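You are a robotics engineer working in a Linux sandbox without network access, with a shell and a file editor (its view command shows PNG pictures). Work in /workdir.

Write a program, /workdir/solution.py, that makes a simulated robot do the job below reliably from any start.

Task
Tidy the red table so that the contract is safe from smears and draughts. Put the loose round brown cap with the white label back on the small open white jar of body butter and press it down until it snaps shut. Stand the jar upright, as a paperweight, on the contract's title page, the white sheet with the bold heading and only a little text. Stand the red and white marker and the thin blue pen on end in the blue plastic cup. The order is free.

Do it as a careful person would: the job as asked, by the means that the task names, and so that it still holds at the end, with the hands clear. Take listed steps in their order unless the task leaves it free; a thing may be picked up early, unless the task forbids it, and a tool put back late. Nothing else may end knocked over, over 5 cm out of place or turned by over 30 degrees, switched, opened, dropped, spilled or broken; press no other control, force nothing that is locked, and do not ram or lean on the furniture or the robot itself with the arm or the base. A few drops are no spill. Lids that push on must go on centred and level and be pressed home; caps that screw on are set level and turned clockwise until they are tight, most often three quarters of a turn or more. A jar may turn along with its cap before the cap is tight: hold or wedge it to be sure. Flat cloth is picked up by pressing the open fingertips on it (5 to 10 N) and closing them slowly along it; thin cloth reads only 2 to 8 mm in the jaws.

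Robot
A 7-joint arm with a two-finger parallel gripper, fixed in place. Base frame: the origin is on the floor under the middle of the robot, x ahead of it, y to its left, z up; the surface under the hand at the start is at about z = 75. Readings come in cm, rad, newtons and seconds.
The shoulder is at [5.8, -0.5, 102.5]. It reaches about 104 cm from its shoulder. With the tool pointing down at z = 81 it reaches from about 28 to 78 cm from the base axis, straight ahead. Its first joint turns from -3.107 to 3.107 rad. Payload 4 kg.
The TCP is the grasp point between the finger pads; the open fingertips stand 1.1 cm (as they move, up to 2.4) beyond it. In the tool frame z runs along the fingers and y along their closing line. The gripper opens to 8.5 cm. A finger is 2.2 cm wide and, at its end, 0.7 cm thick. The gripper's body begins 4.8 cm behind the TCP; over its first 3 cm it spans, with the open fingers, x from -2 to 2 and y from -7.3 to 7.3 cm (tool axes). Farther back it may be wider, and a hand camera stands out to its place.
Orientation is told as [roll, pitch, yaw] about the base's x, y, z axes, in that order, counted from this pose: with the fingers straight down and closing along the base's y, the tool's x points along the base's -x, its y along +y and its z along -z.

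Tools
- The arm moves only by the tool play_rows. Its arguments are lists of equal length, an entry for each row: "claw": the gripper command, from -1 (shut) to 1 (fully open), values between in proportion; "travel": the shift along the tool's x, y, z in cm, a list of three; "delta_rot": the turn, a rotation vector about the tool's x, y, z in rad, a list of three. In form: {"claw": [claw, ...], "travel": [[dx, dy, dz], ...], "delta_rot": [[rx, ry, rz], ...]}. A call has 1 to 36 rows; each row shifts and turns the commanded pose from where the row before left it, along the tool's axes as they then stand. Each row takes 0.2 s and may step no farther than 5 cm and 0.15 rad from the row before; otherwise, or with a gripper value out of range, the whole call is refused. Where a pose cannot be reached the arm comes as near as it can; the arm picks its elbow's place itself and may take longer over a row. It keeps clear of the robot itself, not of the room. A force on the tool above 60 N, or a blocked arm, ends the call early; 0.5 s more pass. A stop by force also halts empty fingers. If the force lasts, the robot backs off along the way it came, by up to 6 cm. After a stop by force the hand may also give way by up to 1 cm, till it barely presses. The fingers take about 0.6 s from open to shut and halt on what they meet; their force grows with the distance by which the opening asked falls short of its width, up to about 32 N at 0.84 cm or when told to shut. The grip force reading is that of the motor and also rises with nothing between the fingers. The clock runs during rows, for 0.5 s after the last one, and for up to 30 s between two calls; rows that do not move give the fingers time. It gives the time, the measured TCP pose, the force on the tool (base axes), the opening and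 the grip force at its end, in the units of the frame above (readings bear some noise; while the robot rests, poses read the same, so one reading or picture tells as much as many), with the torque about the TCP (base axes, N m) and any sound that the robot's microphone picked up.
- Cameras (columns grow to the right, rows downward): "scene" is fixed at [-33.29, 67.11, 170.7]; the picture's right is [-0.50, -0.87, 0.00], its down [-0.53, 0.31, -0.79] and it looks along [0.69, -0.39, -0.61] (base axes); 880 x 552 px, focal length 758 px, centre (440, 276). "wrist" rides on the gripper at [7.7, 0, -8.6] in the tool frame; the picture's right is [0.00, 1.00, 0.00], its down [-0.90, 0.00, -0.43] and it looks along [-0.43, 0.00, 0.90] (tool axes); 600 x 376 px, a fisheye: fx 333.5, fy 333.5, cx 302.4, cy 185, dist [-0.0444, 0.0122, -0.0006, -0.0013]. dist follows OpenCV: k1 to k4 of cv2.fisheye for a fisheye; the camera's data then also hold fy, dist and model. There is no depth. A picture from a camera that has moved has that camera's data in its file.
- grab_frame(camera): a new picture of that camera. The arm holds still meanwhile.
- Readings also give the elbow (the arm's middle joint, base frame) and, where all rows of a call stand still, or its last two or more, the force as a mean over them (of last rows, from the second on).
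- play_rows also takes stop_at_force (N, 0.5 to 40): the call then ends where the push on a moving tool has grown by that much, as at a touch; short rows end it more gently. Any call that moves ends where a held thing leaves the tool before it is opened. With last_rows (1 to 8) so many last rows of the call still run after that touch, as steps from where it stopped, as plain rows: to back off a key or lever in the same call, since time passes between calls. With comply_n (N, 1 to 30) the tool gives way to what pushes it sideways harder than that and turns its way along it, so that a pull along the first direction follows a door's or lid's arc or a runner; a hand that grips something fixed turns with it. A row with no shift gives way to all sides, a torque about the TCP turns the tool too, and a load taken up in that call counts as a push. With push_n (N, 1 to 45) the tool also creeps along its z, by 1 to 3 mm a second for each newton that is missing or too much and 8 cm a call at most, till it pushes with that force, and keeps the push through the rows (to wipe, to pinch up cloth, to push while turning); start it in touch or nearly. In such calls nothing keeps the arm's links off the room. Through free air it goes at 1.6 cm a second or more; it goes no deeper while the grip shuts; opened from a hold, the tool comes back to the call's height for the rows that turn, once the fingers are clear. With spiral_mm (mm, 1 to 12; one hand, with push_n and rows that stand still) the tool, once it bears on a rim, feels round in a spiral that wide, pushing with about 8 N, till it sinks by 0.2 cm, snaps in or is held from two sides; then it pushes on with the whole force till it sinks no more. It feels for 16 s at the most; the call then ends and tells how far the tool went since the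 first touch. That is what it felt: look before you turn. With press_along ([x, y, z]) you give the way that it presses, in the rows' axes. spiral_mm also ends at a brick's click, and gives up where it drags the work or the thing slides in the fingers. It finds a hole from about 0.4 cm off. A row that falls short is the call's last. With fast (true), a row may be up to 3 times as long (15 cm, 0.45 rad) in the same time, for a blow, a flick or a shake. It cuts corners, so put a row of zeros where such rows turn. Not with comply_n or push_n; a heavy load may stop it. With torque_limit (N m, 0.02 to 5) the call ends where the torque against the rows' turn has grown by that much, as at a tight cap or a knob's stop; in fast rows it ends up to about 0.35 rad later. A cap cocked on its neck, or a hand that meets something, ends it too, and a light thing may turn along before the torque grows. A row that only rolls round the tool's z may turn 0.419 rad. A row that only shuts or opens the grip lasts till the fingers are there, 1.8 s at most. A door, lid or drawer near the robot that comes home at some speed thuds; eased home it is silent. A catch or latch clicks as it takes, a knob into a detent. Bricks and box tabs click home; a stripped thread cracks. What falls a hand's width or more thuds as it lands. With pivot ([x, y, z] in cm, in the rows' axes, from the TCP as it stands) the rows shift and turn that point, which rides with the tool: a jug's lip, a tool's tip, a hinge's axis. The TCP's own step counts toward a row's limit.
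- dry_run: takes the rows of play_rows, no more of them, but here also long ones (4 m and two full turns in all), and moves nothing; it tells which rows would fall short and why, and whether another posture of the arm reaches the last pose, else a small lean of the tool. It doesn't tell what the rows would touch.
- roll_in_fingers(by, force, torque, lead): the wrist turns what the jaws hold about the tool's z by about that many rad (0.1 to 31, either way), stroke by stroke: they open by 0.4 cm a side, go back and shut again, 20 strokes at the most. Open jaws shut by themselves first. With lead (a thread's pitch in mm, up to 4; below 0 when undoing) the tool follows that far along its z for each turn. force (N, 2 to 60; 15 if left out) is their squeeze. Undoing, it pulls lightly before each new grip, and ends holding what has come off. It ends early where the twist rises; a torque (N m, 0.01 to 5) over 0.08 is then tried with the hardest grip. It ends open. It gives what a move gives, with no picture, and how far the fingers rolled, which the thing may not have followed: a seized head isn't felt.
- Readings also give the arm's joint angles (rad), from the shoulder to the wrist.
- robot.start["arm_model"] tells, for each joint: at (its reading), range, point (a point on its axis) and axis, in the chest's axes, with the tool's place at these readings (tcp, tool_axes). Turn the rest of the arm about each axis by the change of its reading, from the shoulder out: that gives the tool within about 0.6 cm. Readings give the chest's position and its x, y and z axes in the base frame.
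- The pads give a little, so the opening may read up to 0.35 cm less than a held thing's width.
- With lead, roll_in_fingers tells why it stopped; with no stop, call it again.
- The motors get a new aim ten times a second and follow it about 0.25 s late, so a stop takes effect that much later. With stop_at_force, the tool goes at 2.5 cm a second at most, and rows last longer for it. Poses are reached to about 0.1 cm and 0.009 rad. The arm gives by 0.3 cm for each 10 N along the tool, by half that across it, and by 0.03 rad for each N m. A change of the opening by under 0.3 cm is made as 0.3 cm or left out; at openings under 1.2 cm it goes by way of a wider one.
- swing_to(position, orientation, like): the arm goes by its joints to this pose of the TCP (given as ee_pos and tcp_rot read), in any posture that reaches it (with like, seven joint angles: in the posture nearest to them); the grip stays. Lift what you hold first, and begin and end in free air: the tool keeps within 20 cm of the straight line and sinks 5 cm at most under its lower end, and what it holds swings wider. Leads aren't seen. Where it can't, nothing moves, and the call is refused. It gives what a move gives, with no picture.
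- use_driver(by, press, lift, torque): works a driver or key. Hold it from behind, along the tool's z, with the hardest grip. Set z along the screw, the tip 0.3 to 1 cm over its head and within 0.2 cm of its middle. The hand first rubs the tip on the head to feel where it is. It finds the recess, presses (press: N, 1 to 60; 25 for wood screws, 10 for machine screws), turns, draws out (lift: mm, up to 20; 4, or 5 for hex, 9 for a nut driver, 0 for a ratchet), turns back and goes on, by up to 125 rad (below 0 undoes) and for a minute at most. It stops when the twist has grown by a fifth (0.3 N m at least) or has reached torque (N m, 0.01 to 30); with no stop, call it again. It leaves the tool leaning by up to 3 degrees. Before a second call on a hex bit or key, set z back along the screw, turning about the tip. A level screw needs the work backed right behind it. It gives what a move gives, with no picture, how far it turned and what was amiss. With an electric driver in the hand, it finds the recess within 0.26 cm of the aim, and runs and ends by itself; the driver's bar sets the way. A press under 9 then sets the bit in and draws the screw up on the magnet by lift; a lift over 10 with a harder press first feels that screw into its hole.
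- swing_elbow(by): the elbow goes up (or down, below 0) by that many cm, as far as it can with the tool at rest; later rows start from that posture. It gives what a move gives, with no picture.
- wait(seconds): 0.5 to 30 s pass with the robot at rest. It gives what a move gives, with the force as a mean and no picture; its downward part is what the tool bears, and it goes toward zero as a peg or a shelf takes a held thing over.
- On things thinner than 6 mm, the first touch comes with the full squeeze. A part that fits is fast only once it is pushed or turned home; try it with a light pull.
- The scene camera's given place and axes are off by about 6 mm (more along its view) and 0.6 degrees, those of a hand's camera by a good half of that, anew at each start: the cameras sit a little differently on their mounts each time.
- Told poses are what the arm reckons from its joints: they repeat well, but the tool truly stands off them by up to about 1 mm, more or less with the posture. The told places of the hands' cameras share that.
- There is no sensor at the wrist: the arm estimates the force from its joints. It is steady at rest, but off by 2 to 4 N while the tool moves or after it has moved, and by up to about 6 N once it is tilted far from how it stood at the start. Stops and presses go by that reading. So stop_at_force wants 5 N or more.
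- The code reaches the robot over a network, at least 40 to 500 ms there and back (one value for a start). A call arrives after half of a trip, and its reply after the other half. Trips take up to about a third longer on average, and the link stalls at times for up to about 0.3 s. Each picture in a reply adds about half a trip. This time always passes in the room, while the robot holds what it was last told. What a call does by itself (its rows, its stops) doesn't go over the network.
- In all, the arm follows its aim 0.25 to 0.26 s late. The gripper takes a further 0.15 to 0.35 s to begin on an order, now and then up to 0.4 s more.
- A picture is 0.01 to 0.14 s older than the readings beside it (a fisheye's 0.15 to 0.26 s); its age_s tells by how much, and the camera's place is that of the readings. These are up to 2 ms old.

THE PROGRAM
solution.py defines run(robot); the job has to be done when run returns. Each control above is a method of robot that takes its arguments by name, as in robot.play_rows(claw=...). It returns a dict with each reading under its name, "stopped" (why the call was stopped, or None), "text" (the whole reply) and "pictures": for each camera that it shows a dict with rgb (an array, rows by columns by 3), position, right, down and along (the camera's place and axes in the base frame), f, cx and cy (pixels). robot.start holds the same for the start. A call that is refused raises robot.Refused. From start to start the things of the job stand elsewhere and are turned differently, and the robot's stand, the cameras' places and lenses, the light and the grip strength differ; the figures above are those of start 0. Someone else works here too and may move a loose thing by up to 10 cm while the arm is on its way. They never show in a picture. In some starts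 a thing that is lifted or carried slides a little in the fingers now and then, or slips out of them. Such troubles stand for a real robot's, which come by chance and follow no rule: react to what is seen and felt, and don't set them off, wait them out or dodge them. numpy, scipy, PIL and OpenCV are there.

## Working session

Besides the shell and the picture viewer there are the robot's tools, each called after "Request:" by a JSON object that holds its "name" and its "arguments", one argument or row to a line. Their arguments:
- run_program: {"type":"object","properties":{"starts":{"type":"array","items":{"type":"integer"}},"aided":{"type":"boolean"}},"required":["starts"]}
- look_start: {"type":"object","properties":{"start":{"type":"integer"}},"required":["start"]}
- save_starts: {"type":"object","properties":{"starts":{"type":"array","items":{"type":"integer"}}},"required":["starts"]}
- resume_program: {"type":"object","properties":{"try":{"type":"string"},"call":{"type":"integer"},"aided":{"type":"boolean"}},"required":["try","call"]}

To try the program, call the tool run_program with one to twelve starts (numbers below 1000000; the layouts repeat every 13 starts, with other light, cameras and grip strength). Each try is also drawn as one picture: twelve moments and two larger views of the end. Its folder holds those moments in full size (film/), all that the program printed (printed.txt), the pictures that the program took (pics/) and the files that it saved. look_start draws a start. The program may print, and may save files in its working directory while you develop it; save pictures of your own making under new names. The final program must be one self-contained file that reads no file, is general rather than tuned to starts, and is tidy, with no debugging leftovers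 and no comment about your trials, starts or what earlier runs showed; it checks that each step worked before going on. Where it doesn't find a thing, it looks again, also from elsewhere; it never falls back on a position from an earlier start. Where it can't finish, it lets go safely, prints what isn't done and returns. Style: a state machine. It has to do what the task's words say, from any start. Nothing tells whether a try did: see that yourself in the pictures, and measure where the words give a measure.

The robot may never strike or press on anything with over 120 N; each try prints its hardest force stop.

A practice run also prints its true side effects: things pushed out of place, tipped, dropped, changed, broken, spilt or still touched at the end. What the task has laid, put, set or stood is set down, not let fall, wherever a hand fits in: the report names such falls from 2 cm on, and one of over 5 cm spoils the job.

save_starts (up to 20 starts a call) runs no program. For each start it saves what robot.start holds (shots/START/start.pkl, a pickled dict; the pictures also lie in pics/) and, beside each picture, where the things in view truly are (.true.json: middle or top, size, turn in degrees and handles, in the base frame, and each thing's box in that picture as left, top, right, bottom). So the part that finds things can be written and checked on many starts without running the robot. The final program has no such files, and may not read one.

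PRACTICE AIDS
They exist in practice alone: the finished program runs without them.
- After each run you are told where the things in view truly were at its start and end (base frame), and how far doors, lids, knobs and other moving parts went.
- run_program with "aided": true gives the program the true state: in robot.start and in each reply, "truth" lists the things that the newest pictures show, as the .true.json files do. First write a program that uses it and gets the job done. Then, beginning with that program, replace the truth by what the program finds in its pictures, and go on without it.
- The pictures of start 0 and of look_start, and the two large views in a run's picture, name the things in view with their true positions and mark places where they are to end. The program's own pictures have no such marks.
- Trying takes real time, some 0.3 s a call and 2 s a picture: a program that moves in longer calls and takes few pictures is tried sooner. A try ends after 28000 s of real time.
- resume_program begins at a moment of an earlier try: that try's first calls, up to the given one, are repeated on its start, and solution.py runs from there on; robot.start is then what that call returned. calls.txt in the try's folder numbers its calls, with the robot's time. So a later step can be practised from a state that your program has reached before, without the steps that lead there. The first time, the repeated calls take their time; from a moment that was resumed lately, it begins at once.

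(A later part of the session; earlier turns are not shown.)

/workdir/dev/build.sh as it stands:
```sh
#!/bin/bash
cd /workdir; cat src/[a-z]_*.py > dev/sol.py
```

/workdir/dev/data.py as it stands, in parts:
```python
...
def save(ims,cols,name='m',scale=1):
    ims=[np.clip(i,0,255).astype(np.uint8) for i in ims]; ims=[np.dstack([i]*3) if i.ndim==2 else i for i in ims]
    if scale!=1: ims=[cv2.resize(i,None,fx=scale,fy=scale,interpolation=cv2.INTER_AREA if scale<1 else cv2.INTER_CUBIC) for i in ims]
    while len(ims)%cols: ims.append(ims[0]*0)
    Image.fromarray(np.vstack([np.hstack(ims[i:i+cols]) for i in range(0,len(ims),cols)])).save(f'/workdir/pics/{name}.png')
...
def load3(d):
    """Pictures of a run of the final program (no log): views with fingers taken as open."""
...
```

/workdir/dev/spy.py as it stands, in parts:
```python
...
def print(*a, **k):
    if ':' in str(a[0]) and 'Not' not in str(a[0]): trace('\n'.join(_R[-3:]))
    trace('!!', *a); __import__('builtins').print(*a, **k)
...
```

Request:
{"name": "run_program", "arguments": {
  "starts": [174,175,176,177,178,179,180,181,182,183,184,185]
}}

```text
start 174: the program ran to its end; ended at 494 s after 287 calls; force stops 0; side effects: none; picture: runs/034_start174/film.png
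truly, at the start (base frame, cm): body butter jar middle [59.5, -1.0, 77.5], turned 111.0 degrees; title contract sheet middle [55.2, 53.5, 75.1], its own corners [[52.9, 35.5, 75.1], [71.4, 45.3, 75.1], [57.5, 71.5, 75.1], [39.0, 61.7, 75.0]], 100% lying open; marker pen middle [74.7, -7.6, 75.9], turned 4.0 degrees; cup blue top [60.8, 20.0, 75.9], turned 75.0 degrees; pen middle [44.7, -37.0, 75.4], turned -84.0 degrees; plain toilet roll middle [64.0, -31.0, 79.9], turned 0.0 degrees; plain toilet roll middle [65.0, -19.0, 79.9], turned -150.0 degrees; plain toilet roll middle [76.0, -32.0, 79.9], turned 70.0 degrees; jar cap middle [42.0, -1.0, 75.5], turned 0.0 degrees; plain toilet roll middle [77.0, -19.5, 79.9], turned -80.0 degrees; roll wrapper turntable middle [74.0, -54.0, 80.7], turned to 0.0 degrees (shut 0.0, open 360.0)
truly, at the end (base frame, cm): body butter jar middle [55.6, 53.8, 77.5], turned 156.0 degrees; title contract sheet middle [55.2, 53.5, 75.1], its own corners [[52.9, 35.5, 75.1], [71.4, 45.3, 75.1], [57.5, 71.5, 75.1], [39.0, 61.7, 75.0]], 100% lying open; marker pen middle [62.9, 21.0, 82.7], turned -150.0 degrees; cup blue top [60.8, 19.9, 75.9], turned 75.0 degrees; pen middle [61.4, 17.1, 83.6], turned 110.0 degrees; plastic cup middle [60.8, 19.9, 78.8], turned 75.0 degrees; mirror middle [40.8, 36.8, 76.1], turned 22.0 degrees; jar cap middle [55.6, 53.8, 79.9], turned 45.0 degrees; middle contract sheet middle [55.6, 53.7, 75.1], its own corners [[52.1, 35.9, 75.1], [71.2, 44.4, 75.1], [59.1, 71.5, 75.0], [40.0, 63.0, 75.0]], 100% lying open; wrapped toilet roll middle [78.0, 5.0, 79.9], turned -15.0 degrees; tissue strip middle [82.0, 31.5, 75.0], its own corners [[67.2, 26.1, 75.0], [97.2, 27.1, 75.0], [96.8, 36.9, 75.0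], [66.8, 35.9, 75.0]], 100% lying open; last contract sheet middle [56.2, 54.0, 75.0], its own corners [[55.5, 35.8, 75.0], [73.1, 47.3, 75.0], [56.9, 72.2, 75.0], [39.3, 60.7, 75.0]], 100% lying open; wrapped toilet roll middle [90.0, 19.0, 79.9], turned -40.0 degrees
truly, parts that move: roll wrapper turntable turns from 0 (shut) to 360 (open) degrees: 0 at the start, 0 to 0 on the way, 0 at the end

start 175: the program ran to its end; ended at 484 s after 286 calls; force stops 0; side effects: none; picture: runs/034_start175/film.png
truly, at the start (base frame, cm): body butter jar middle [52.4, -5.1, 77.5], turned 14.0 degrees; title contract sheet middle [55.2, 53.5, 75.1], its own corners [[52.9, 35.5, 75.1], [71.4, 45.3, 75.1], [57.5, 71.5, 75.1], [39.0, 61.7, 75.0]], 100% lying open; marker pen middle [58.4, 5.1, 75.9], turned -145.0 degrees; cup blue top [71.1, 25.7, 75.9], turned 27.0 degrees; pen middle [50.4, -35.5, 75.4], turned -44.0 degrees; plain toilet roll middle [65.0, -19.0, 79.9], turned -150.0 degrees; plain toilet roll middle [64.0, -31.0, 79.9], turned 0.0 degrees; jar cap middle [42.0, -1.0, 75.5], turned 0.0 degrees; plain toilet roll middle [77.0, -19.5, 79.9], turned -80.0 degrees; plain toilet roll middle [76.0, -32.0, 79.9], turned 70.0 degrees; wrapped toilet roll middle [78.0, 5.0, 79.9], turned -15.0 degrees; plain toilet roll middle [90.0, -19.0, 79.9], turned -10.0 degrees; wrapped toilet roll middle [90.0, -5.0, 79.9], turned -90.0 degrees
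truly, at the end (base frame, cm): body butter jar middle [55.5, 53.4, 77.5], turned 88.0 degrees; title contract sheet middle [55.2, 53.5, 75.1], its own corners [[52.9, 35.5, 75.1], [71.4, 45.3, 75.1], [57.5, 71.5, 75.1], [39.0, 61.7, 75.0]], 100% lying open; marker pen middle [73.4, 24.9, 82.7], turned 166.0 degrees; cup blue top [71.2, 25.7, 75.9], turned 27.0 degrees; pen middle [71.7, 28.0, 82.2], turned -105.0 degrees; plastic cup middle [71.2, 25.7, 78.8], turned 27.0 degrees; tissue strip middle [82.0, 31.5, 75.0], its own corners [[67.2, 26.1, 75.0], [97.2, 27.1, 75.0], [96.8, 36.9, 75.0], [66.8, 35.9, 75.0]], 100% lying open; jar cap middle [55.5, 53.4, 79.9], turned 75.0 degrees; wrapped toilet roll middle [90.0, 19.0, 79.9], turned -40.0 degrees; middle contract sheet middle [55.6, 53.7, 75.1], its own corners [[52.0, 35.9, 75.1], [71.2, 44.4, 75.1], [59.2, 71.5, 75.0], [40.0, 63.0, 75.0]], 100% lying open; last contract sheet middle [56.2, 54.0, 75.0], its own corners [[55.5, 35.8, 75.0], [73.1, 47.3, 75.0], [56.9, 72.2, 75.0], [39.3, 60.7, 75.0]], 100% lying open; mirror middle [40.8, 36.8, 76.1], turned 22.0 degrees; wrapped toilet roll middle [78.0, 5.0, 79.9], turned -15.0 degrees; wrapped toilet roll middle [90.0, 7.0, 79.9], turned -65.0 degrees
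truly, parts that move: roll wrapper turntable turns from 0 (shut) to 360 (open) degrees: 0 at the start, 0 to 0 on the way, 0 at the end; roll wrapper crank turns from 0 (shut) to 360 (open) degrees: 0 at the start, 0 to 0 on the way, 0 at the end

start 176: the program ran to its end; ended at 587 s after 288 calls; force stops 0; side effects: none; picture: runs/034_start176/film.png
truly, at the start (base frame, cm): body butter jar middle [49.9, 6.2, 77.5], turned -132.0 degrees; title contract sheet middle [55.2, 48.5, 75.1], its own corners [[52.9, 30.5, 75.1], [71.4, 40.3, 75.1], [57.5, 66.5, 75.1], [39.0, 56.7, 75.0]], 100% lying open; marker pen middle [62.9, -6.8, 75.9], turned 54.0 degrees; cup blue top [76.3, 19.2, 75.9], turned -49.0 degrees; pen middle [34.9, -28.7, 75.4], turned 18.0 degrees; jar cap middle [42.0, -6.0, 75.5], turned 0.0 degrees; mirror middle [40.8, 31.8, 76.1], turned 22.0 degrees; wrapped toilet roll middle [78.0, 0.0, 79.9], turned -15.0 degrees; plastic cup middle [76.3, 19.2, 78.8], turned -49.0 degrees
truly, at the end (base frame, cm): body butter jar middle [56.0, 48.5, 77.5], turned -148.0 degrees; title contract sheet middle [55.2, 48.5, 75.1], its own corners [[52.9, 30.5, 75.1], [71.4, 40.3, 75.1], [57.5, 66.5, 75.1], [39.0, 56.7, 75.0]], 100% lying open; marker pen middle [78.5, 18.4, 82.7], turned 171.0 degrees; cup blue top [76.3, 19.1, 75.9], turned -49.0 degrees; pen middle [77.8, 21.0, 82.1], turned -132.0 degrees; plastic cup middle [76.3, 19.1, 78.8], turned -49.0 degrees; tissue strip middle [82.0, 26.5, 75.0], its own corners [[67.2, 21.1, 75.0], [97.2, 22.1, 75.0], [96.8, 31.9, 75.0], [66.8, 30.9, 75.0]], 100% lying open; wrapped toilet roll middle [90.0, 14.0, 79.9], turned -40.0 degrees; wrapped toilet roll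 middle [78.0, 0.0, 79.9], turned -15.0 degrees; jar cap middle [56.0, 48.5, 79.9], turned 15.0 degrees; wrapped toilet roll middle [90.0, 2.0, 79.9], turned -65.0 degrees; last contract sheet middle [56.2, 49.0, 75.0], its own corners [[55.5, 30.8, 75.0], [73.1, 42.3, 75.0], [56.9, 67.2, 75.0], [39.3, 55.7, 75.0]], 100% lying open; middle contract sheet middle [55.6, 48.7, 75.1], its own corners [[52.1, 30.9, 75.1], [71.2, 39.4, 75.1], [59.2, 66.5, 75.0], [40.0, 58.0, 75.0]], 100% lying open; mirror middle [40.8, 31.8, 76.1], turned 22.0 degrees
truly, parts that move: roll wrapper turntable turns from 0 (shut) to 360 (open) degrees: 0 at the start, 0 to 0 on the way, 0 at the end

start 177: the program ran to its end; ended at 492 s after 287 calls; force stops 0; side effects: none; picture: runs/034_start177/film.png
truly, at the start (base frame, cm): body butter jar middle [56.7, 17.9, 77.5], turned -70.0 degrees; title contract sheet middle [60.2, 53.5, 75.1], its own corners [[57.9, 35.5, 75.1], [76.4, 45.3, 75.1], [62.5, 71.5, 75.1], [44.0, 61.7, 75.0]], 100% lying open; marker pen middle [62.4, 4.9, 75.9], turned -18.0 degrees; cup blue top [69.8, 30.9, 75.9], turned 99.0 degrees; pen middle [47.8, -38.3, 75.4], turned -41.0 degrees; plain toilet roll middle [69.0, -31.0, 79.9], turned 0.0 degrees; plain toilet roll middle [70.0, -19.0, 79.9], turned -150.0 degrees; jar cap middle [47.0, -1.0, 75.5], turned 0.0 degrees; plain toilet roll middle [81.0, -32.0, 79.9], turned 70.0 degrees; plain toilet roll middle [82.0, -19.5, 79.9], turned -80.0 degrees
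truly, at the end (base frame, cm): body butter jar middle [60.9, 53.3, 77.5], turned -41.0 degrees; title contract sheet middle [60.2, 53.5, 75.1], its own corners [[57.9, 35.5, 75.1], [76.4, 45.3, 75.1], [62.5, 71.5, 75.1], [44.0, 61.7, 75.0]], 100% lying open; marker pen middle [69.2, 29.0, 82.0], turned 50.0 degrees; cup blue top [69.8, 30.8, 75.9], turned 101.0 degrees; pen middle [69.9, 33.2, 82.3], turned -115.0 degrees; plastic cup middle [69.8, 30.7, 78.8], turned 101.0 degrees; jar cap middle [60.9, 53.3, 79.9], turned 44.0 degrees; mirror middle [45.8, 36.8, 76.1], turned 22.0 degrees; middle contract sheet middle [60.6, 53.7, 75.1], its own corners [[57.1, 35.9, 75.1], [76.2, 44.4, 75.1], [64.1, 71.5, 75.0], [45.0, 63.0, 75.0]], 100% lying open; last contract sheet middle [61.2, 54.0, 75.0], its own corners [[60.5, 35.8, 75.0], [78.1, 47.3, 75.0], [61.9, 72.2, 75.0], [44.3, 60.7, 75.0]], 100% lying open; tissue strip middle [87.0, 31.5, 75.0], its own corners [[72.2, 26.1, 75.0], [102.2, 27.1, 75.0], [101.8, 36.9, 75.0], [71.8, 35.9, 75.0]], 100% lying open; wrapped toilet roll middle [95.0, 19.0, 79.9], turned -40.0 degrees; wrapped toilet roll middle [83.0, 5.0, 79.9], turned -15.0 degrees
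truly, parts that move: roll wrapper turntable turns from 0 (shut) to 360 (open) degrees: 0 at the start, 0 to 0 on the way, 0 at the end

start 178: the program ran to its end; ended at 1298 s after 724 calls; force stops 0; side effects: none; picture: runs/034_start178/film.png
truly, at the start (base frame, cm): body butter jar middle [49.1, 13.5, 77.5], turned -35.0 degrees; title contract sheet middle [60.2, 53.5, 75.1], its own corners [[57.9, 35.5, 75.1], [76.4, 45.3, 75.1], [62.5, 71.5, 75.1], [44.0, 61.7, 75.0]], 100% lying open; marker pen middle [70.5, -1.3, 75.9], turned -110.0 degrees; cup blue top [67.7, 15.5, 75.9], turned -12.0 degrees; pen middle [60.0, -37.8, 75.4], turned -102.0 degrees; jar cap middle [47.0, -1.0, 75.5], turned 0.0 degrees; plastic cup middle [67.7, 15.5, 78.8], turned -12.0 degrees; plain toilet roll middle [70.0, -19.0, 79.9], turned -150.0 degrees; mirror middle [45.8, 36.8, 76.1], turned 22.0 degrees; wrapped toilet roll middle [83.0, 5.0, 79.9], turned -15.0 degrees
truly, at the end (base frame, cm): body butter jar middle [60.9, 54.0, 77.5], turned -50.0 degrees; title contract sheet middle [60.2, 53.5, 75.1], its own corners [[57.9, 35.5, 75.1], [76.4, 45.3, 75.1], [62.5, 71.5, 75.1], [44.0, 61.7, 75.0]], 100% lying open; marker pen middle [75.4, 10.1, 75.9], turned -94.0 degrees; cup blue top [67.7, 15.6, 75.9], turned -13.0 degrees; pen middle [69.1, 18.1, 83.6], turned -123.0 degrees; plastic cup middle [67.7, 15.6, 78.8], turned -13.0 degrees; mirror middle [45.8, 36.8, 76.1], turned 22.0 degrees; wrapped toilet roll middle [83.0, 5.0, 79.9], turned -15.0 degrees; tissue strip middle [87.0, 31.5, 75.0], its own corners [[72.2, 26.1, 75.0], [102.2, 27.1, 75.0], [101.8, 36.9, 75.0], [71.8, 35.9, 75.0]], 100% lying open; jar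 cap middle [60.9, 54.0, 79.9], turned 0.0 degrees; wrapped toilet roll middle [95.0, 19.0, 79.9], turned -40.0 degrees; middle contract sheet middle [60.6, 53.7, 75.1], its own corners [[57.0, 35.9, 75.1], [76.2, 44.4, 75.1], [64.2, 71.5, 75.0], [45.0, 63.0, 75.0]], 100% lying open; last contract sheet middle [61.2, 54.0, 75.0], its own corners [[60.5, 35.8, 75.0], [78.1, 47.3, 75.0], [61.9, 72.2, 75.0], [44.3, 60.7, 75.0]], 100% lying open; wrapped toilet roll middle [95.0, 7.0, 79.9], turned -65.0 degrees
truly, parts that move: roll wrapper turntable turns from 0 (shut) to 360 (open) degrees: 0 at the start, 0 to 0 on the way, 0 at the end; roll wrapper crank turns from 0 (shut) to 360 (open) degrees: 0 at the start, 0 to 0 on the way, 0 at the end
TAKE_PEN: the thing slipped out of the fingers
TAKE_PEN: there is no room or reach to take the marker
TAKE_PEN: there is no room or reach to take the marker
TAKE_PEN: there is no room or reach to take the marker
TAKE_PEN: there is no room or reach to take the marker
TAKE_PEN: there is no room or reach to take the marker
TAKE_PEN: there is no room or reach to take the marker
TAKE_PEN: there is no room or reach to take the marker
TAKE_PEN: there is no room or reach to take the marker
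TAKE_PEN: there is no room or reach to take the marker
Not done: the marker does not stand in the cup

start 179: the program ran to its end; ended at 676 s after 396 calls; force stops 0; side effects: none; picture: runs/034_start179/film.png
truly, at the start (base frame, cm): body butter jar middle [34.8, 22.4, 77.5], turned -60.0 degrees; title contract sheet middle [55.2, 58.5, 75.1], its own corners [[52.9, 40.5, 75.1], [71.4, 50.3, 75.1], [57.5, 76.5, 75.1], [39.0, 66.7, 75.0]], 100% lying open; marker pen middle [61.5, 10.3, 75.9], turned 167.0 degrees; cup blue top [55.8, 19.5, 75.9], turned 155.0 degrees; pen middle [45.8, -31.5, 75.4], turned -113.0 degrees; plastic cup middle [55.8, 19.5, 78.8], turned 155.0 degrees; jar cap middle [42.0, 4.0, 75.5], turned 0.0 degrees; wrapped toilet roll middle [78.0, 10.0, 79.9], turned -15.0 degrees; plain toilet roll middle [65.0, -14.0, 79.9], turned -150.0 degrees; mirror middle [40.8, 41.8, 76.1], turned 22.0 degrees
truly, at the end (base frame, cm): body butter jar middle [55.9, 58.6, 77.5], turned 31.0 degrees; title contract sheet middle [55.2, 58.5, 75.1], its own corners [[52.9, 40.5, 75.1], [71.4, 50.3, 75.1], [57.5, 76.5, 75.1], [39.0, 66.7, 75.0]], 100% lying open; marker pen middle [58.1, 19.1, 82.7], turned 164.0 degrees; cup blue top [55.8, 19.5, 75.9], turned 155.0 degrees; pen middle [54.6, 21.6, 82.2], turned -73.0 degrees; plastic cup middle [55.8, 19.5, 78.8], turned 155.0 degrees; mirror middle [40.8, 41.8, 76.1], turned 22.0 degrees; wrapped toilet roll middle [78.0, 10.0, 79.9], turned -15.0 degrees; jar cap middle [55.9, 58.6, 79.9], turned 178.0 degrees; middle contract sheet middle [55.6, 58.7, 75.1], its own corners [[52.0, 40.9, 75.1], [71.2, 49.4, 75.1], [59.2, 76.5, 75.0], [40.0, 68.0, 75.0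]], 100% lying open; last contract sheet middle [56.2, 59.0, 75.0], its own corners [[55.5, 40.8, 75.0], [73.1, 52.3, 75.0], [56.9, 77.2, 75.0], [39.3, 65.7, 75.0]], 100% lying open; tissue strip middle [82.0, 36.5, 75.0], its own corners [[67.2, 31.1, 75.0], [97.2, 32.1, 75.0], [96.8, 41.9, 75.0], [66.8, 40.9, 75.0]], 100% lying open
truly, parts that move: roll wrapper turntable turns from 0 (shut) to 360 (open) degrees: 0 at the start, 0 to 0 on the way, 0 at the end; roll wrapper crank turns from 0 (shut) to 360 (open) degrees: 0 at the start, 0 to 0 on the way, 0 at the end
TAKE_PEN: the thing slipped out of the fingers

start 180: the program ran to its end; ended at 686 s after 405 calls; force stops 0; side effects: none; picture: runs/034_start180/film.png
truly, at the start (base frame, cm): body butter jar middle [68.9, 14.6, 77.5], turned -45.0 degrees; title contract sheet middle [65.2, 53.5, 75.1], its own corners [[62.9, 35.5, 75.1], [81.4, 45.3, 75.1], [67.5, 71.5, 75.1], [49.0, 61.7, 75.0]], 100% lying open; marker pen middle [80.3, -8.3, 75.9], turned 7.0 degrees; cup blue top [85.5, 24.3, 75.9], turned -130.0 degrees; pen middle [51.3, -32.7, 75.4], turned -83.0 degrees; mirror middle [50.8, 36.8, 76.1], turned 22.0 degrees
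truly, at the end (base frame, cm): body butter jar middle [65.9, 53.3, 77.5], turned -15.0 degrees; title contract sheet middle [65.2, 53.5, 75.1], its own corners [[62.9, 35.5, 75.1], [81.4, 45.3, 75.1], [67.5, 71.5, 75.1], [49.0, 61.7, 75.0]], 100% lying open; marker pen middle [87.6, 23.2, 82.7], turned 175.0 degrees; cup blue top [85.4, 24.1, 75.9], turned -129.0 degrees; pen middle [86.1, 26.3, 82.1], turned -110.0 degrees; plastic cup middle [85.4, 24.0, 78.8], turned -129.0 degrees; tissue strip middle [92.0, 31.5, 75.0], its own corners [[77.2, 26.1, 75.0], [107.2, 27.1, 75.0], [106.8, 36.9, 75.0], [76.8, 35.9, 75.0]], 100% lying open; wrapped toilet roll middle [100.0, 19.0, 79.9], turned -40.0 degrees; wrapped toilet roll middle [88.0, 5.0, 79.9], turned -15.0 degrees; jar cap middle [65.9, 53.3, 79.9], turned 45.0 degrees; wrapped toilet roll middle [100.0, 7.0, 79.9], turned -65.0 degrees; middle contract sheet middle [65.6, 53.7, 75.1], its own corners [[62.0, 35.9, 75.1], [81.2, 44.4, 75.1], [69.2, 71.5, 75.0], [50.0, 63.0, 75.0]], 100% lying open; last contract sheet middle [66.2, 54.0, 75.0], its own corners [[65.5, 35.8, 75.0], [83.1, 47.3, 75.0], [66.9, 72.2, 75.0], [49.3, 60.7, 75.0]], 100% lying open; mirror middle [50.8, 36.8, 76.1], turned 22.0 degrees
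truly, parts that move: roll wrapper turntable turns from 0 (shut) to 360 (open) degrees: 0 at the start, 0 to 0 on the way, 0 at the end
STAND_PEN: the thing slipped out of the fingers

start 181: the program ran to its end; ended at 527 s after 308 calls; force stops 0; side effects: none; picture: runs/034_start181/film.png
truly, at the start (base frame, cm): body butter jar middle [32.0, 3.0, 77.5], turned -6.0 degrees; title contract sheet middle [55.2, 53.5, 75.1], its own corners [[52.9, 35.5, 75.1], [71.4, 45.3, 75.1], [57.5, 71.5, 75.1], [39.0, 61.7, 75.0]], 100% lying open; marker pen middle [60.2, 0.4, 75.9], turned 97.0 degrees; cup blue top [58.2, 26.4, 75.9], turned 129.0 degrees; pen middle [35.7, -19.3, 75.4], turned -90.0 degrees; jar cap middle [42.0, -1.0, 75.5], turned 0.0 degrees; plastic cup middle [58.2, 26.4, 78.8], turned 129.0 degrees; mirror middle [40.8, 36.8, 76.1], turned 22.0 degrees
truly, at the end (base frame, cm): body butter jar middle [56.1, 53.8, 77.5], turned 159.0 degrees; title contract sheet middle [55.2, 53.5, 75.1], its own corners [[52.9, 35.5, 75.1], [71.4, 45.3, 75.1], [57.5, 71.5, 75.1], [39.0, 61.7, 75.0]], 100% lying open; marker pen middle [60.3, 27.3, 82.7], turned -161.0 degrees; cup blue top [58.1, 26.5, 75.9], turned 127.0 degrees; pen middle [56.8, 29.2, 83.6], turned -60.0 degrees; plastic cup middle [58.1, 26.5, 78.8], turned 127.0 degrees; mirror middle [40.8, 36.8, 76.1], turned 22.0 degrees; jar cap middle [56.1, 53.8, 79.9], turned -89.0 degrees; middle contract sheet middle [55.6, 53.7, 75.1], its own corners [[52.0, 35.9, 75.1], [71.2, 44.4, 75.1], [59.2, 71.5, 75.0], [40.0, 63.0, 75.0]], 100% lying open; last contract sheet middle [56.2, 54.0, 75.0], its own corners [[55.5, 35.8, 75.0], [73.1, 47.3, 75.0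], [56.9, 72.2, 75.0], [39.3, 60.7, 75.0]], 100% lying open; tissue strip middle [82.0, 31.5, 75.0], its own corners [[67.2, 26.1, 75.0], [97.2, 27.1, 75.0], [96.8, 36.9, 75.0], [66.8, 35.9, 75.0]], 100% lying open; wrapped toilet roll middle [78.0, 5.0, 79.9], turned -15.0 degrees
truly, parts that move: roll wrapper turntable turns from 0 (shut) to 360 (open) degrees: 0 at the start, 0 to 0 on the way, 0 at the end

start 182: the program ran to its end; ended at 456 s after 284 calls; force stops 0; side effects: none; picture: runs/034_start182/film.png
truly, at the start (base frame, cm): body butter jar middle [51.4, 16.7, 77.5], turned 169.0 degrees; title contract sheet middle [60.2, 53.5, 75.1], its own corners [[57.9, 35.5, 75.1], [76.4, 45.3, 75.1], [62.5, 71.5, 75.1], [44.0, 61.7, 75.0]], 100% lying open; marker pen middle [65.0, -2.8, 75.9], turned -74.0 degrees; cup blue top [67.1, 12.2, 75.9], turned -47.0 degrees; pen middle [55.5, -7.9, 75.4], turned 101.0 degrees; plain toilet roll middle [69.0, -31.0, 79.9], turned 0.0 degrees; plain toilet roll middle [70.0, -19.0, 79.9], turned -150.0 degrees; jar cap middle [47.0, -1.0, 75.5], turned 0.0 degrees; plain toilet roll middle [81.0, -32.0, 79.9], turned 70.0 degrees; plain toilet roll middle [82.0, -19.5, 79.9], turned -80.0 degrees
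truly, at the end (base frame, cm): body butter jar middle [61.1, 53.6, 77.5], turned -176.0 degrees; title contract sheet middle [60.2, 53.5, 75.1], its own corners [[57.9, 35.5, 75.1], [76.4, 45.3, 75.1], [62.5, 71.5, 75.1], [44.0, 61.7, 75.0]], 100% lying open; marker pen middle [69.0, 13.4, 82.6], turned -138.0 degrees; cup blue top [67.0, 11.9, 75.9], turned -45.0 degrees; pen middle [67.7, 9.1, 83.6], turned 111.0 degrees; plastic cup middle [67.0, 11.9, 78.8], turned -45.0 degrees; wrapped toilet roll middle [83.0, 5.0, 79.9], turned -15.0 degrees; mirror middle [45.8, 36.8, 76.1], turned 22.0 degrees; tissue strip middle [87.0, 31.5, 75.0], its own corners [[72.2, 26.1, 75.0], [102.2, 27.1, 75.0], [101.8, 36.9, 75.0], [71.8, 35.9, 75.0]], 100% lying open; wrapped toilet roll middle [95.0, 19.0, 79.9], turned -40.0 degrees; jar cap middle [61.1, 53.6, 79.9], turned 37.0 degrees; wrapped toilet roll middle [95.0, 7.0, 79.9], turned -65.0 degrees; middle contract sheet middle [60.6, 53.7, 75.1], its own corners [[57.0, 35.9, 75.1], [76.2, 44.4, 75.0], [64.2, 71.5, 75.0], [45.0, 63.0, 75.0]], 100% lying open; last contract sheet middle [61.2, 54.0, 75.0], its own corners [[60.5, 35.8, 75.0], [78.1, 47.3, 75.0], [61.9, 72.2, 75.0], [44.3, 60.7, 75.0]], 100% lying open; plain toilet roll middle [70.0, -19.0, 79.9], turned -150.0 degrees
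truly, parts that move: roll wrapper turntable turns from 0 (shut) to 360 (open) degrees: 0 at the start, 0 to 0 on the way, 0 at the end

start 183: the program ran to its end; ended at 687 s after 357 calls; force stops 0; side effects: none; picture: runs/034_start183/film.png
truly, at the start (base frame, cm): body butter jar middle [70.0, 19.7, 77.5], turned -165.0 degrees; title contract sheet middle [65.2, 53.5, 75.1], its own corners [[62.9, 35.5, 75.1], [81.4, 45.3, 75.1], [67.5, 71.5, 75.1], [49.0, 61.7, 75.0]], 100% lying open; marker pen middle [72.4, -2.0, 75.9], turned 81.0 degrees; cup blue top [61.7, -0.7, 75.9], turned 6.0 degrees; pen middle [58.8, -12.8, 75.4], turned 14.0 degrees; plastic cup middle [61.7, -0.7, 78.8], turned 6.0 degrees; jar cap middle [52.0, -1.0, 75.5], turned 0.0 degrees; plain toilet roll middle [75.0, -19.0, 79.9], turned -150.0 degrees; plain toilet roll middle [74.0, -31.0, 79.9], turned 0.0 degrees; plain toilet roll middle [87.0, -19.5, 79.9], turned -80.0 degrees; wrapped toilet roll middle [88.0, 5.0, 79.9], turned -15.0 degrees; plain toilet roll middle [86.0, -32.0, 79.9], turned 70.0 degrees
truly, at the end (base frame, cm): body butter jar middle [65.9, 53.7, 77.5], turned -121.0 degrees; title contract sheet middle [65.2, 53.5, 75.1], its own corners [[62.9, 35.5, 75.1], [81.4, 45.3, 75.1], [67.5, 71.5, 75.1], [49.0, 61.7, 75.0]], 100% lying open; marker pen middle [63.5, 1.2, 82.7], turned -134.0 degrees; cup blue top [61.7, -0.6, 75.9], turned 5.0 degrees; pen middle [61.7, -3.5, 83.6], turned 91.0 degrees; plastic cup middle [61.7, -0.6, 78.8], turned 5.0 degrees; wrapped toilet roll middle [88.0, 5.0, 79.9], turned -15.0 degrees; plain toilet roll middle [75.0, -19.0, 79.9], turned -150.0 degrees; mirror middle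 [50.8, 36.8, 76.1], turned 22.0 degrees; plain toilet roll middle [87.0, -19.5, 79.9], turned -80.0 degrees
truly, parts that move: roll wrapper turntable turns from 0 (shut) to 360 (open) degrees: 0 at the start, 0 to 0 on the way, 0 at the end

start 184: the program ran to its end; ended at 783 s after 455 calls; force stops 0; side effects: none; picture: runs/034_start184/film.png
truly, at the start (base frame, cm): body butter jar middle [58.8, 6.7, 77.5], turned -154.0 degrees; title contract sheet middle [65.2, 48.5, 75.1], its own corners [[62.9, 30.5, 75.1], [81.4, 40.3, 75.1], [67.5, 66.5, 75.1], [49.0, 56.7, 75.0]], 100% lying open; marker pen middle [75.6, -6.0, 75.9], turned -99.0 degrees; cup blue top [82.1, 17.4, 75.9], turned -6.0 degrees; pen middle [56.0, -41.5, 75.4], turned 37.0 degrees; mirror middle [50.8, 31.8, 76.1], turned 22.0 degrees
truly, at the end (base frame, cm): body butter jar middle [65.9, 48.5, 77.5], turned -109.0 degrees; title contract sheet middle [65.2, 48.5, 75.1], its own corners [[62.9, 30.5, 75.1], [81.4, 40.3, 75.1], [67.5, 66.5, 75.1], [49.0, 56.7, 75.0]], 100% lying open; marker pen middle [83.1, 16.1, 81.9], turned 139.0 degrees; cup blue top [82.0, 17.4, 75.9], turned -6.0 degrees; pen middle [81.2, 19.8, 82.4], turned -44.0 degrees; plastic cup middle [82.0, 17.4, 78.8], turned -6.0 degrees; tissue strip middle [92.0, 26.5, 75.0], its own corners [[77.2, 21.1, 75.0], [107.2, 22.1, 75.0], [106.8, 31.9, 75.0], [76.8, 30.9, 75.0]], 100% lying open; wrapped toilet roll middle [100.0, 14.0, 79.9], turned -40.0 degrees; jar cap middle [65.9, 48.5, 79.9], turned 45.0 degrees; wrapped toilet roll middle [88.0, 0.0, 79.9], turned -15.0 degrees; mirror middle [50.8, 31.8, 76.1], turned 22.0 degrees; middle contract sheet middle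 [65.6, 48.7, 75.1], its own corners [[62.0, 30.9, 75.1], [81.2, 39.4, 75.1], [69.2, 66.5, 75.0], [50.0, 58.0, 75.0]], 100% lying open; last contract sheet middle [66.2, 49.0, 75.0], its own corners [[65.5, 30.8, 75.0], [83.1, 42.3, 75.0], [66.9, 67.2, 75.0], [49.3, 55.7, 75.0]], 100% lying open; wrapped toilet roll middle [100.0, 2.0, 79.9], turned -65.0 degrees
truly, parts that move: roll wrapper turntable turns from 0 (shut) to 360 (open) degrees: 0 at the start, 0 to 0 on the way, 0 at the end; roll wrapper crank turns from 0 (shut) to 360 (open) degrees: 0 at the start, 0 to 0 on the way, 0 at the end
TAKE_PEN: the thing slipped out of the fingers
STAND_PEN: the way for the load is out of reach
TAKE_PEN: the thing slipped out of the fingers

start 185: the program ran to its end; ended at 519 s after 299 calls; force stops 0; side effects: none; picture: runs/034_start185/film.png
truly, at the start (base frame, cm): body butter jar middle [40.0, 11.9, 77.5], turned 136.0 degrees; title contract sheet middle [60.2, 48.5, 75.1], its own corners [[57.9, 30.5, 75.1], [76.4, 40.3, 75.1], [62.5, 66.5, 75.1], [44.0, 56.7, 75.0]], 100% lying open; marker pen middle [61.3, -6.5, 75.9], turned 1.0 degrees; cup blue top [61.9, 3.3, 75.9], turned -150.0 degrees; pen middle [53.5, -40.1, 75.4], turned -9.0 degrees; plastic cup middle [61.9, 3.3, 78.8], turned -150.0 degrees; jar cap middle [47.0, -6.0, 75.5], turned 0.0 degrees; wrapped toilet roll middle [83.0, 0.0, 79.9], turned -15.0 degrees; plain toilet roll middle [70.0, -24.0, 79.9], turned -150.0 degrees; mirror middle [45.8, 31.8, 76.1], turned 22.0 degrees; plain toilet roll middle [82.0, -24.5, 79.9], turned -80.0 degrees
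truly, at the end (base frame, cm): body butter jar middle [61.0, 48.6, 77.5], turned 74.0 degrees; title contract sheet middle [60.2, 48.5, 75.1], its own corners [[57.9, 30.5, 75.1], [76.4, 40.3, 75.1], [62.5, 66.5, 75.1], [44.0, 56.7, 75.0]], 100% lying open; marker pen middle [62.7, 1.8, 81.9], turned 112.0 degrees; cup blue top [61.9, 3.2, 75.9], turned -147.0 degrees; pen middle [61.9, 0.3, 83.6], turned 94.0 degrees; plastic cup middle [61.9, 3.2, 78.8], turned -147.0 degrees; wrapped toilet roll middle [83.0, 0.0, 79.9], turned -15.0 degrees; mirror middle [45.8, 31.8, 76.1], turned 22.0 degrees; tissue strip middle [87.0, 26.5, 75.0], its own corners [[72.2, 21.1, 75.0], [102.2, 22.1, 75.0], [101.8, 31.9, 75.0], [71.8, 30.9, 75.0]], 100% lying open; plain toilet roll middle [70.0, -24.0, 79.9], turned -150.0 degrees; wrapped toilet roll middle [95.0, 14.0, 79.9], turned -40.0 degrees; jar cap middle [61.0, 48.6, 79.9], turned 30.0 degrees; wrapped toilet roll middle [95.0, 2.0, 79.9], turned -65.0 degrees
truly, parts that move: roll wrapper turntable turns from 0 (shut) to 360 (open) degrees: 0 at the start, 0 to 0 on the way, 0 at the end
```

```bash
cd /workdir; cat src/d_plan.py; sed -n 1,95p src/e_hand.py; sed -n 144,200p src/e_hand.py
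```

```text
# ---------------------------------------------------------------------------------- planning

# `anchor` is the held thing's own point in the tool frame (a cap's top, a pen's foot), `load` is
# the thing as balls in that frame, and `width` is what the shut fingers should read.  A grip
# that is `makeshift` serves only to lay a pen somewhere better.
Grip = namedtuple("Grip", "place axes opening width lean anchor load makeshift", defaults=[False])
Insertion = namedtuple("Insertion", "facing axes entry seat")

AZIMUTHS = np.radians(np.arange(-180, 180, 15))
MOST_STRAIN = 60.0
HOVER = 9.0
PEN_LEAN, PEN_PLAY = 0.3, 1.0       # the fingers' lean toward a pen's foot, and their play on either side of it
CAP_RISE = 4.49                     # how much higher the cap lies loose on the jar than on the table
JAR_LOOK = (6.5, 5.0)               # from how far behind and above its seat the jar is looked at
CUP_LOOK = (8.0, 35.0)              # from how far behind and how high the cup is looked at


def pen_balls(name, foot, way):
    size = PENS[name]
    spots = foot + np.outer(np.linspace(size.radius, size.length - size.radius, 14), way)
    return np.column_stack([spots, np.full(len(spots), size.radius)])


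def cup_look(cup, facing):
    """The pose from which the cup shows beyond the held pen."""
    axes = tool_axes(facing, CAMERA_LEAN)
    return at_height(cup.place, CUP_LOOK[1]) - CUP_LOOK[0] * heading(facing) - axes @ CAMERA_IN_TOOL, axes


class Planner:
    """Chooses grips and ways by their strain: nearness to the clutter and to the joint limits."""

    def __init__(self, arm, clutter, variety=0.0):
        self.arm, self.clutter, self.variety = arm, clutter, variety

    def reach_strain(self, place, axes):
        room = self.arm.room(place, axes)
        return np.where(room > 0.04, 14 * (0.5 - room) ** 2, np.inf)

    def strain(self, places, axes, opening, clutter):
        return sum(clutter.crowding(place, axes, hand_balls(opening)) + self.reach_strain(place, axes) / len(places)
                   for place in places)

    def best(self, strain, what):
        """The least strained choice; after failures some chance is mixed in, so that tries differ."""
        choice = int(np.argmin(strain + self.variety * np.random.default_rng().random(len(strain))))
        if not strain[choice] < MOST_STRAIN:
            raise Trouble(f"there is no room or reach to {what}")
        return choice

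    def turn_strain(self, place, azimuth):
        return 0.15 * wrap(azimuth - self.arm.azimuth(place)) ** 2

    # ---- the cap and the jar, both held by the cap's rim

    def round_strain(self, top, azimuth, lean, depth, names):
        """The strain of holding a cap whose top is at `top`, with the TCP `depth` before that."""
        axes = tool_axes(azimuth, lean)
        place = top + axes[..., 2] * depth[..., None] - 0.4 * UP
        strain = self.strain([place, place + 5 * UP], axes, FULL_OPEN, self.clutter.but(*names))
        return strain + self.turn_strain(place, azimuth), place, axes

    def round_grip(self, name, found, goal, leans):
        """A grip on the cap, loose or on the jar, with which it can also be brought to `goal`."""
        top = at_height(found.place, PATTERNS[name].height)
        lean, azimuth = combinations(leans, AZIMUTHS)
        fingertips = (0.35 - 1.1 * np.sin(lean)) / np.cos(lean) if name == "cap" else np.full_like(lean, 1.5)
        depth = fingertips - finger_reach(2 * CAP_RADIUS)
        strain, places, axes = self.round_strain(top, azimuth, lean, depth, [name])
        later = self.round_strain(goal, azimuth, lean, depth, [name, "open jar"])[0].reshape(len(leans), -1).min(1)
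        k = self.best(strain + np.repeat(later + 0.7 * np.arange(len(leans)), len(AZIMUTHS)), f"take the {name}")
        below = [0.45] if name == "cap" else [0.45, 2.5, SHUT_JAR_HEIGHT - 0.5]
        spots = np.vstack([circle(top - drop * UP, CAP_RADIUS - 0.5, 10) for drop in below])
        load = np.column_stack([(spots - places[k]) @ axes[k], np.full(len(spots), 0.5)])
        return Grip(places[k], axes[k], FULL_OPEN, 2 * CAP_RADIUS, lean[k], (top - places[k]) @ axes[k], load)

    def round_pose(self, grip, top, behind=0.0):
        """The pose that brings the held cap's top to `top`, with room for a halt that far behind it."""
        axes = tool_axes(AZIMUTHS, grip.lean)
        places = top - axes @ grip.anchor
        halts = places + 5 * UP - behind * heading(AZIMUTHS)
        strain = self.strain([places, places + 5 * UP, halts], axes, FULL_OPEN, self.clutter.but("open jar"))
        overhang = (self.clutter.edge + CAP_RADIUS - halts[:, 0]).clip(0)
        k = self.best(strain + self.turn_strain(places, AZIMUTHS) + 0.3 * overhang, "set it down")
        return places[k], axes[k]

    def tops(self):
        """The clutter's heights with the known things drawn in."""
        tops = self.clutter.heights.copy()
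        for x, y, radius, _, high in itertools.chain(*self.clutter.posts.values()):
            tops = np.maximum(tops, high * (distance_from((x, y)) < radius + 0.3))
        return tops

    def free_spot(self, near):
        """A place on the bare table near this one with room for the hand."""
        room = ndimage.distance_transform_edt((self.tops() == 0) & self.clutter.ground, FLOOR_PLAN.step)
        merit = room.clip(0, 10) - 0.1 * distance_from(near) - np.abs(distance_from(self.arm.shoulder) - 50).clip(14)
        return at_height(FLOOR_PLAN.place(np.unravel_index(np.argmax(merit), merit.shape)), 0)

    def low_way(self, start, goal):
        """Places from start to goal that keep away from the taller things and from the table's edge."""
        room = ndimage.distance_transform_edt((self.tops() < 6) & (FLOOR_PLAN.x > self.clutter.edge), FLOOR_PLAN.step)
        reach = distance_from(self.arm.shoulder)
        toll = (1 + 12 * (1 - room / 18).clip(0) ** 2 + (np.abs(reach - 50) - 16).clip(0))[::2, ::2]
        index = np.arange(toll.size).reshape(toll.shape)
        links = [(index[:-1], index[1:], 1), (index[:, :-1], index[:, 1:], 1),
                 (index[:-1, :-1], index[1:, 1:], 2 ** 0.5), (index[:-1, 1:], index[1:, :-1], 2 ** 0.5)]
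        here, there, length = (np.concatenate([np.broadcast_to(link[k], link[0].shape).ravel() for link in links])
                               for k in range(3))
        graph = coo_matrix((length * (toll.flat[here] + toll.flat[there]), (here, there)), (toll.size,) * 2)
        first, last = (np.ravel_multi_index((FLOOR_PLAN.cell(p) / 2).round().astype(int), toll.shape, mode="clip")
                       for p in (start, goal))
        onward = dijkstra(graph, directed=False, indices=last, return_predecessors=True)[1]
        cells = [first]
        while cells[-1] != last:
            cells.append(onward[cells[-1]])
        way = FLOOR_PLAN.place(2 * np.column_stack(np.unravel_index(cells, toll.shape)))
        return np.vstack([start[:2], ndimage.uniform_filter1d(way, 5, axis=0, mode="nearest")[2:-2:2], goal[:2]])

    def carriage(self, grip, start, goal, roll):
        """Poses that carry a load from pose to pose, rising only as far as the clutter asks for.

        `roll` is the last joint's angle at the start; the hand turns so that it keeps off its stops.
        """
        way = self.low_way(start[0], goal[0])
        turns = [wrap(azimuth_of(axes[:, 0]) - self.arm.azimuth(place)) for place, axes in (start, goal)]
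        turns[0] = roll + wrap(turns[0] - roll)
        count = max(len(way), int(abs(turns[1] - turns[0]) / 0.15) + 3)
        way = np.column_stack([np.interp(np.linspace(1, len(way), count), np.arange(len(way)) + 1, c) for c in way.T])
        places = np.column_stack([way, np.linspace(start[0][2], goal[0][2], count)])
        leans = np.linspace(*np.arcsin([start[1][2, 0], goal[1][2, 0]]), count)
        axes = tool_axes(self.arm.azimuth(places) + np.linspace(*turns, count), leans)
        places[1:-1] = [self.arm.drawn_in(*pose) for pose in zip(places[1:-1], axes[1:-1])]
        balls = np.vstack([hand_balls(grip.width), grip.load])
        for _ in range(16):
            places[:, 2] += self.clutter.gaps(places, axes, balls).min(-1) < 0.9
        places[:, 2] = ndimage.maximum_filter1d(places[:, 2], 3)
        if self.arm.room(places, axes).min() < 0:
            raise Trouble("the way for the load is out of reach")
        return list(zip(places, axes))

    # ---- the pens, stood up with the cap down: that end is the heavier, and its clip spoils a grip

    def pen_poses(self, name, middle, angle, length, lean, tilt, facing):
        """Poses that grip a lying pen `length` from its foot, the foot's place and the poses' strain."""
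        size, way = PENS[name], heading(angle)
        axes = turn(way * tilt[:, None]) @ tool_axes(facing, -lean)
        foot = middle + size.radius * UP + way * size.length / 2
        opening = 2 * (size.radius + PEN_PLAY)
        corner = 0.95 * np.abs(np.sin(lean)) + (opening / 2 + 0.3) * np.abs(np.sin(tilt))
        depth = (size.radius - corner) / -axes[:, 2, 2] - finger_reach(opening)
        places = foot - way * length[:, None] + axes[..., 2] * depth[:, None]
        strain = self.strain([places, places + 4 * UP, places + HOVER * UP], axes, opening, self.clutter.but(name))
        return places, axes, foot, strain + 10 * np.abs(tilt) + self.turn_strain(places, facing)

    def pen_grip(self, name, found, cup):
        """A grip near the plain end, with the camera behind that; or else a makeshift one."""
        size = PENS[name]
        tilts = size.radius * np.array([0, -0.17, 0.17, -0.34, 0.34])
        proper = combinations(size.length - np.array([3.2, 2.2, 4.4]), [PEN_LEAN, 0.2, 0.38], tilts[:3], [np.pi], [0])
        others = combinations(np.linspace(7.0, size.length - 2, 4), [0, -0.25, 0.25], tilts, [np.pi, 0], [1])
        length, lean, tilt, facing, makeshift = np.hstack([proper, others])
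        angle = np.full_like(length, found.angle)
        places, axes, feet, strain = self.pen_poses(name, found.place, angle, length, lean, tilt, angle + facing)
        strain += np.where(makeshift, 3 + 2 * self.variety + 0.15 * np.abs(length - size.length / 2) + np.abs(lean),
                           4 * np.abs(lean - PEN_LEAN) + 0.3 * np.abs(length - length[0]))
        while True:
            k = self.best(strain, f"take the {name}")
            anchor = (feet[k] - places[k]) @ axes[k]
            grip = Grip(places[k], axes[k], 2 * (size.radius + PEN_PLAY), 2 * size.radius, lean[k], anchor,
                        pen_balls(name, anchor, -heading(found.angle) @ axes[k]), bool(makeshift[k]))
            if grip.makeshift or self.insertions(name, grip, cup)[0].min() < MOST_STRAIN:
                return grip
            strain[(lean == lean[k]) & (length == length[k])] = np.inf

    def lay_pose(self, name, grip):
        """The pose that lays the held pen on a free spot, turned so that it is easy to take again."""
        spot, middle = self.free_spot(grip.place), grip.load[:, :3].mean(0)
        axes = about(2, AZIMUTHS) @ grip.axes
        places = (spot - axes @ middle) * [1, 1, 0] + grip.place[2] * UP
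        angle, alike = azimuth_of(axes @ (grip.anchor - middle)), np.ones_like(AZIMUTHS)
        strain = self.pen_poses(name, spot, angle, (PENS[name].length - 3.2) * alike, PEN_LEAN * alike, 0 * alike,
                                angle + np.pi)[3]
        strain += self.strain([places, places + HOVER * UP], axes, grip.opening, self.clutter)
        k = self.best(strain + self.turn_strain(places, azimuth_of(axes[..., 0])), f"lay the {name} down")
        return places[k], axes[k]

    def insertions(self, name, grip, cup, facings=AZIMUTHS):
        """Ways for the held pen into the cup, to stand there leaning a little on the rim, and their strain."""
        radius = PENS[name].radius
        facing, aside, slant = combinations(facings, [0, -0.8, 0.8, -1.6, 1.6, -2.3, 2.3], [0.16, 0.11])
        outward = heading(facing + aside)
        axes = turn(np.cross(UP, outward) * slant[:, None]) @ tool_axes(facing, np.pi / 2 - grip.lean)
        foot = CUP_MOUTH - radius - 0.08 - (CUP_HEIGHT - CUP_FLOOR) * np.tan(slant)
        seat = at_height(cup.place, CUP_FLOOR + 0.2 * radius) + outward * foot[:, None] - axes @ grip.anchor
        entry = seat - outward * (foot[:, None] - 0.7) + (CUP_HEIGHT - CUP_FLOOR + 3.2) * UP
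        look, look_axes = cup_look(cup, facing)
        others = self.clutter.but(name)
        strain = self.strain([entry, seat, seat - 5 * axes[..., 2]], axes, 2 * radius + 1.4, others)
        between = turn(Rotation.from_matrix(axes @ look_axes.swapaxes(-1, -2)).as_rotvec() / 2) @ look_axes
        for place, pose in (((look + entry) / 2, between), (entry, axes), ((entry + seat) / 2, axes), (seat, axes)):
            strain += 3 * (np.clip(0.8 - others.but("cup").gaps(place, pose, grip.load), 0, None) ** 2).sum(-1)
        strain += self.reach_strain(look, look_axes) + self.reach_strain((look + entry) / 2, between)
        strain += self.turn_strain(seat, facing)
        wrist_bend = np.abs(self.arm.joints(seat, axes, 0.0)[0][:, 5])
        strain += 0.5 * np.abs(np.abs(aside) - 0.8) + 8 * (0.16 - slant) + 6 * np.clip(0.4 - wrist_bend, 0, None)
        return strain, Insertion(facing, axes, entry, seat)

    def insertion(self, name, grip, cup, facings=AZIMUTHS):
        strain, ways = self.insertions(name, grip, cup, facings)
        k = self.best(strain, f"stand the {name} in the cup")
        return Insertion(*(part[k] for part in ways))

# ---------------------------------------------------------------------------------- motion

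NO_LOAD = np.zeros((0, 4))
WIDTH_PLAY = 0.38


class Hand:
    """The robot's controls in terms of poses in the base frame."""

    def __init__(self, robot):
        self.robot, self.arm = robot, Arm(robot.start)
        self.claw, self.heard = 1.0, ""
        self.optics = Optics()
        self.load, self.load_width = NO_LOAD, None
        self.note(robot.start)

    def note(self, reply):
        self.place = np.array(reply["ee_pos"], float)
        self.axes = Rotation.from_euler("xyz", reply["tcp_rot"]).as_matrix() @ POINTING_DOWN
        self.joints = np.array(reply["joint angles"], float)
        self.opening = reply["gripper_width"]
        self.stopped = bool(reply.get("stopped"))
        self.heard += str(reply.get("heard") or "")

    def balls(self):
        return np.vstack([hand_balls(self.opening), self.load])

    def look(self):
        self.note(self.robot.wait(seconds=0.5))             # a picture is a little older than its pose
        return View(self.robot.grab_frame(camera="wrist")["pictures"]["wrist"], self.opening, self.optics)

    def play(self, shifts, turns, **options):
        self.note(self.robot.play_rows(claw=[self.claw] * len(shifts), travel=np.asarray(shifts).tolist(),
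                                       delta_rot=np.asarray(turns).tolist(), **options))

    def stay(self, rows=3, **options):
        self.play(np.zeros((rows, 3)), np.zeros((rows, 3)), **options)

    def open_to(self, opening):
        self.claw = float(np.clip(2 * opening / FULL_OPEN - 1, -1, 1))
        self.stay()

    def grasp(self, grip):
        self.open_to(0.0)
        if abs(self.opening - grip.width) > WIDTH_PLAY:
            raise Trouble(f"the fingers shut to {self.opening:.1f} cm, not to about {grip.width:.1f}")
        self.load, self.load_width = grip.load, grip.width

    def keeps_load(self):
        return self.load_width is None or abs(self.opening - self.load_width) < WIDTH_PLAY

    def release(self, opening):
        self.load, self.load_width = NO_LOAD, None
        self.open_to(min(self.opening + 0.4, opening))
        self.open_to(opening)

    def follow(self, poses, step=3.0, **options):
        """Go through the poses in straight lines; tells whether that ended without a stop."""
        rows, place, axes = [], self.place, self.axes
        for next_place, next_axes in poses:
            shift, spin = next_place - place, rotvec_of(axes.T @ next_axes)
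            count = int(max(np.linalg.norm(shift) / step, np.linalg.norm(spin) / 0.1)) + 1
            rows += [(place + shift * k / count, axes @ turn(spin * k / count)) for k in range(1, count + 1)]
            place, axes = next_place, next_axes
        for first in range(0, len(rows), 36):
            part = [(self.place, self.axes)] + rows[first:first + 36]
            steps = [(a[1].T @ (b[0] - a[0]), rotvec_of(a[1].T @ b[1])) for a, b in zip(part, part[1:])]
            self.play(*zip(*steps), **options)
            if not self.keeps_load():
                raise Trouble("the thing slipped out of the fingers")
            if self.stopped:
                return False
            if np.linalg.norm(self.place - part[-1][0]) > 2.0 or turn_between(self.axes, part[-1][1]) > 0.08:
                raise Trouble("the arm fell short of a pose")
        return True

    def move(self, place, axes=None, step=3.0, **options):
        axes = self.axes if axes is None else axes
        for tolerance in (0.3, 0.8):
            if not self.follow([(place, axes)], step, **options):
                raise Trouble("the hand was stopped on its way")
            if np.linalg.norm(self.place - place) < tolerance:
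                return
        raise Trouble("the arm fell short of a pose")

    def set_down(self, place, slack=0.5, caution=0.7):
        """Lower the hand to where it should touch, and feel for that; tells by how much higher it did."""
        self.follow([(place + (slack + caution) * UP, self.axes)], 0.5, stop_at_force=8)
        for _ in range(3):
            if self.follow([(place - 1.4 * UP, self.axes)], 0.12, stop_at_force=5):
                raise Trouble("nothing was felt under the hand")
            if self.place[2] - place[2] < slack:
                break
        return self.place[2] - place[2]
        return self.look()
```

```bash
cd /workdir/dev; python3 - <<'EOF'
from data import *
P=load3('034_start178')
print([(i,n,round(j['position'][2]-75)) for i,(n,j) in enumerate(P)][40:75])
sel=[p for p in P if p[1]['position'][2]-75<30 and p[0]>150][:3]+P[-3:]
save([j['rgb'] for n,j in sel],3,scale=0.75)
EOF
```

```text
[(40, 184, 37), (41, 188, 37), (42, 191, 37), (43, 195, 28), (44, 200, 13), (45, 221, 47), (46, 224, 47), (47, 227, 47), (48, 231, 47), (49, 234, 47), (50, 237, 47), (51, 240, 47), (52, 243, 47), (53, 247, 37), (54, 250, 37), (55, 253, 37), (56, 257, 28), (57, 263, 13), (58, 270, 28), (59, 273, 28), (60, 281, 47), (61, 284, 47), (62, 288, 47), (63, 291, 47), (64, 294, 47), (65, 297, 47), (66, 300, 47), (67, 303, 47), (68, 307, 37), (69, 310, 37), (70, 313, 37), (71, 316, 28), (72, 325, 47), (73, 328, 47), (74, 331, 47)]
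```

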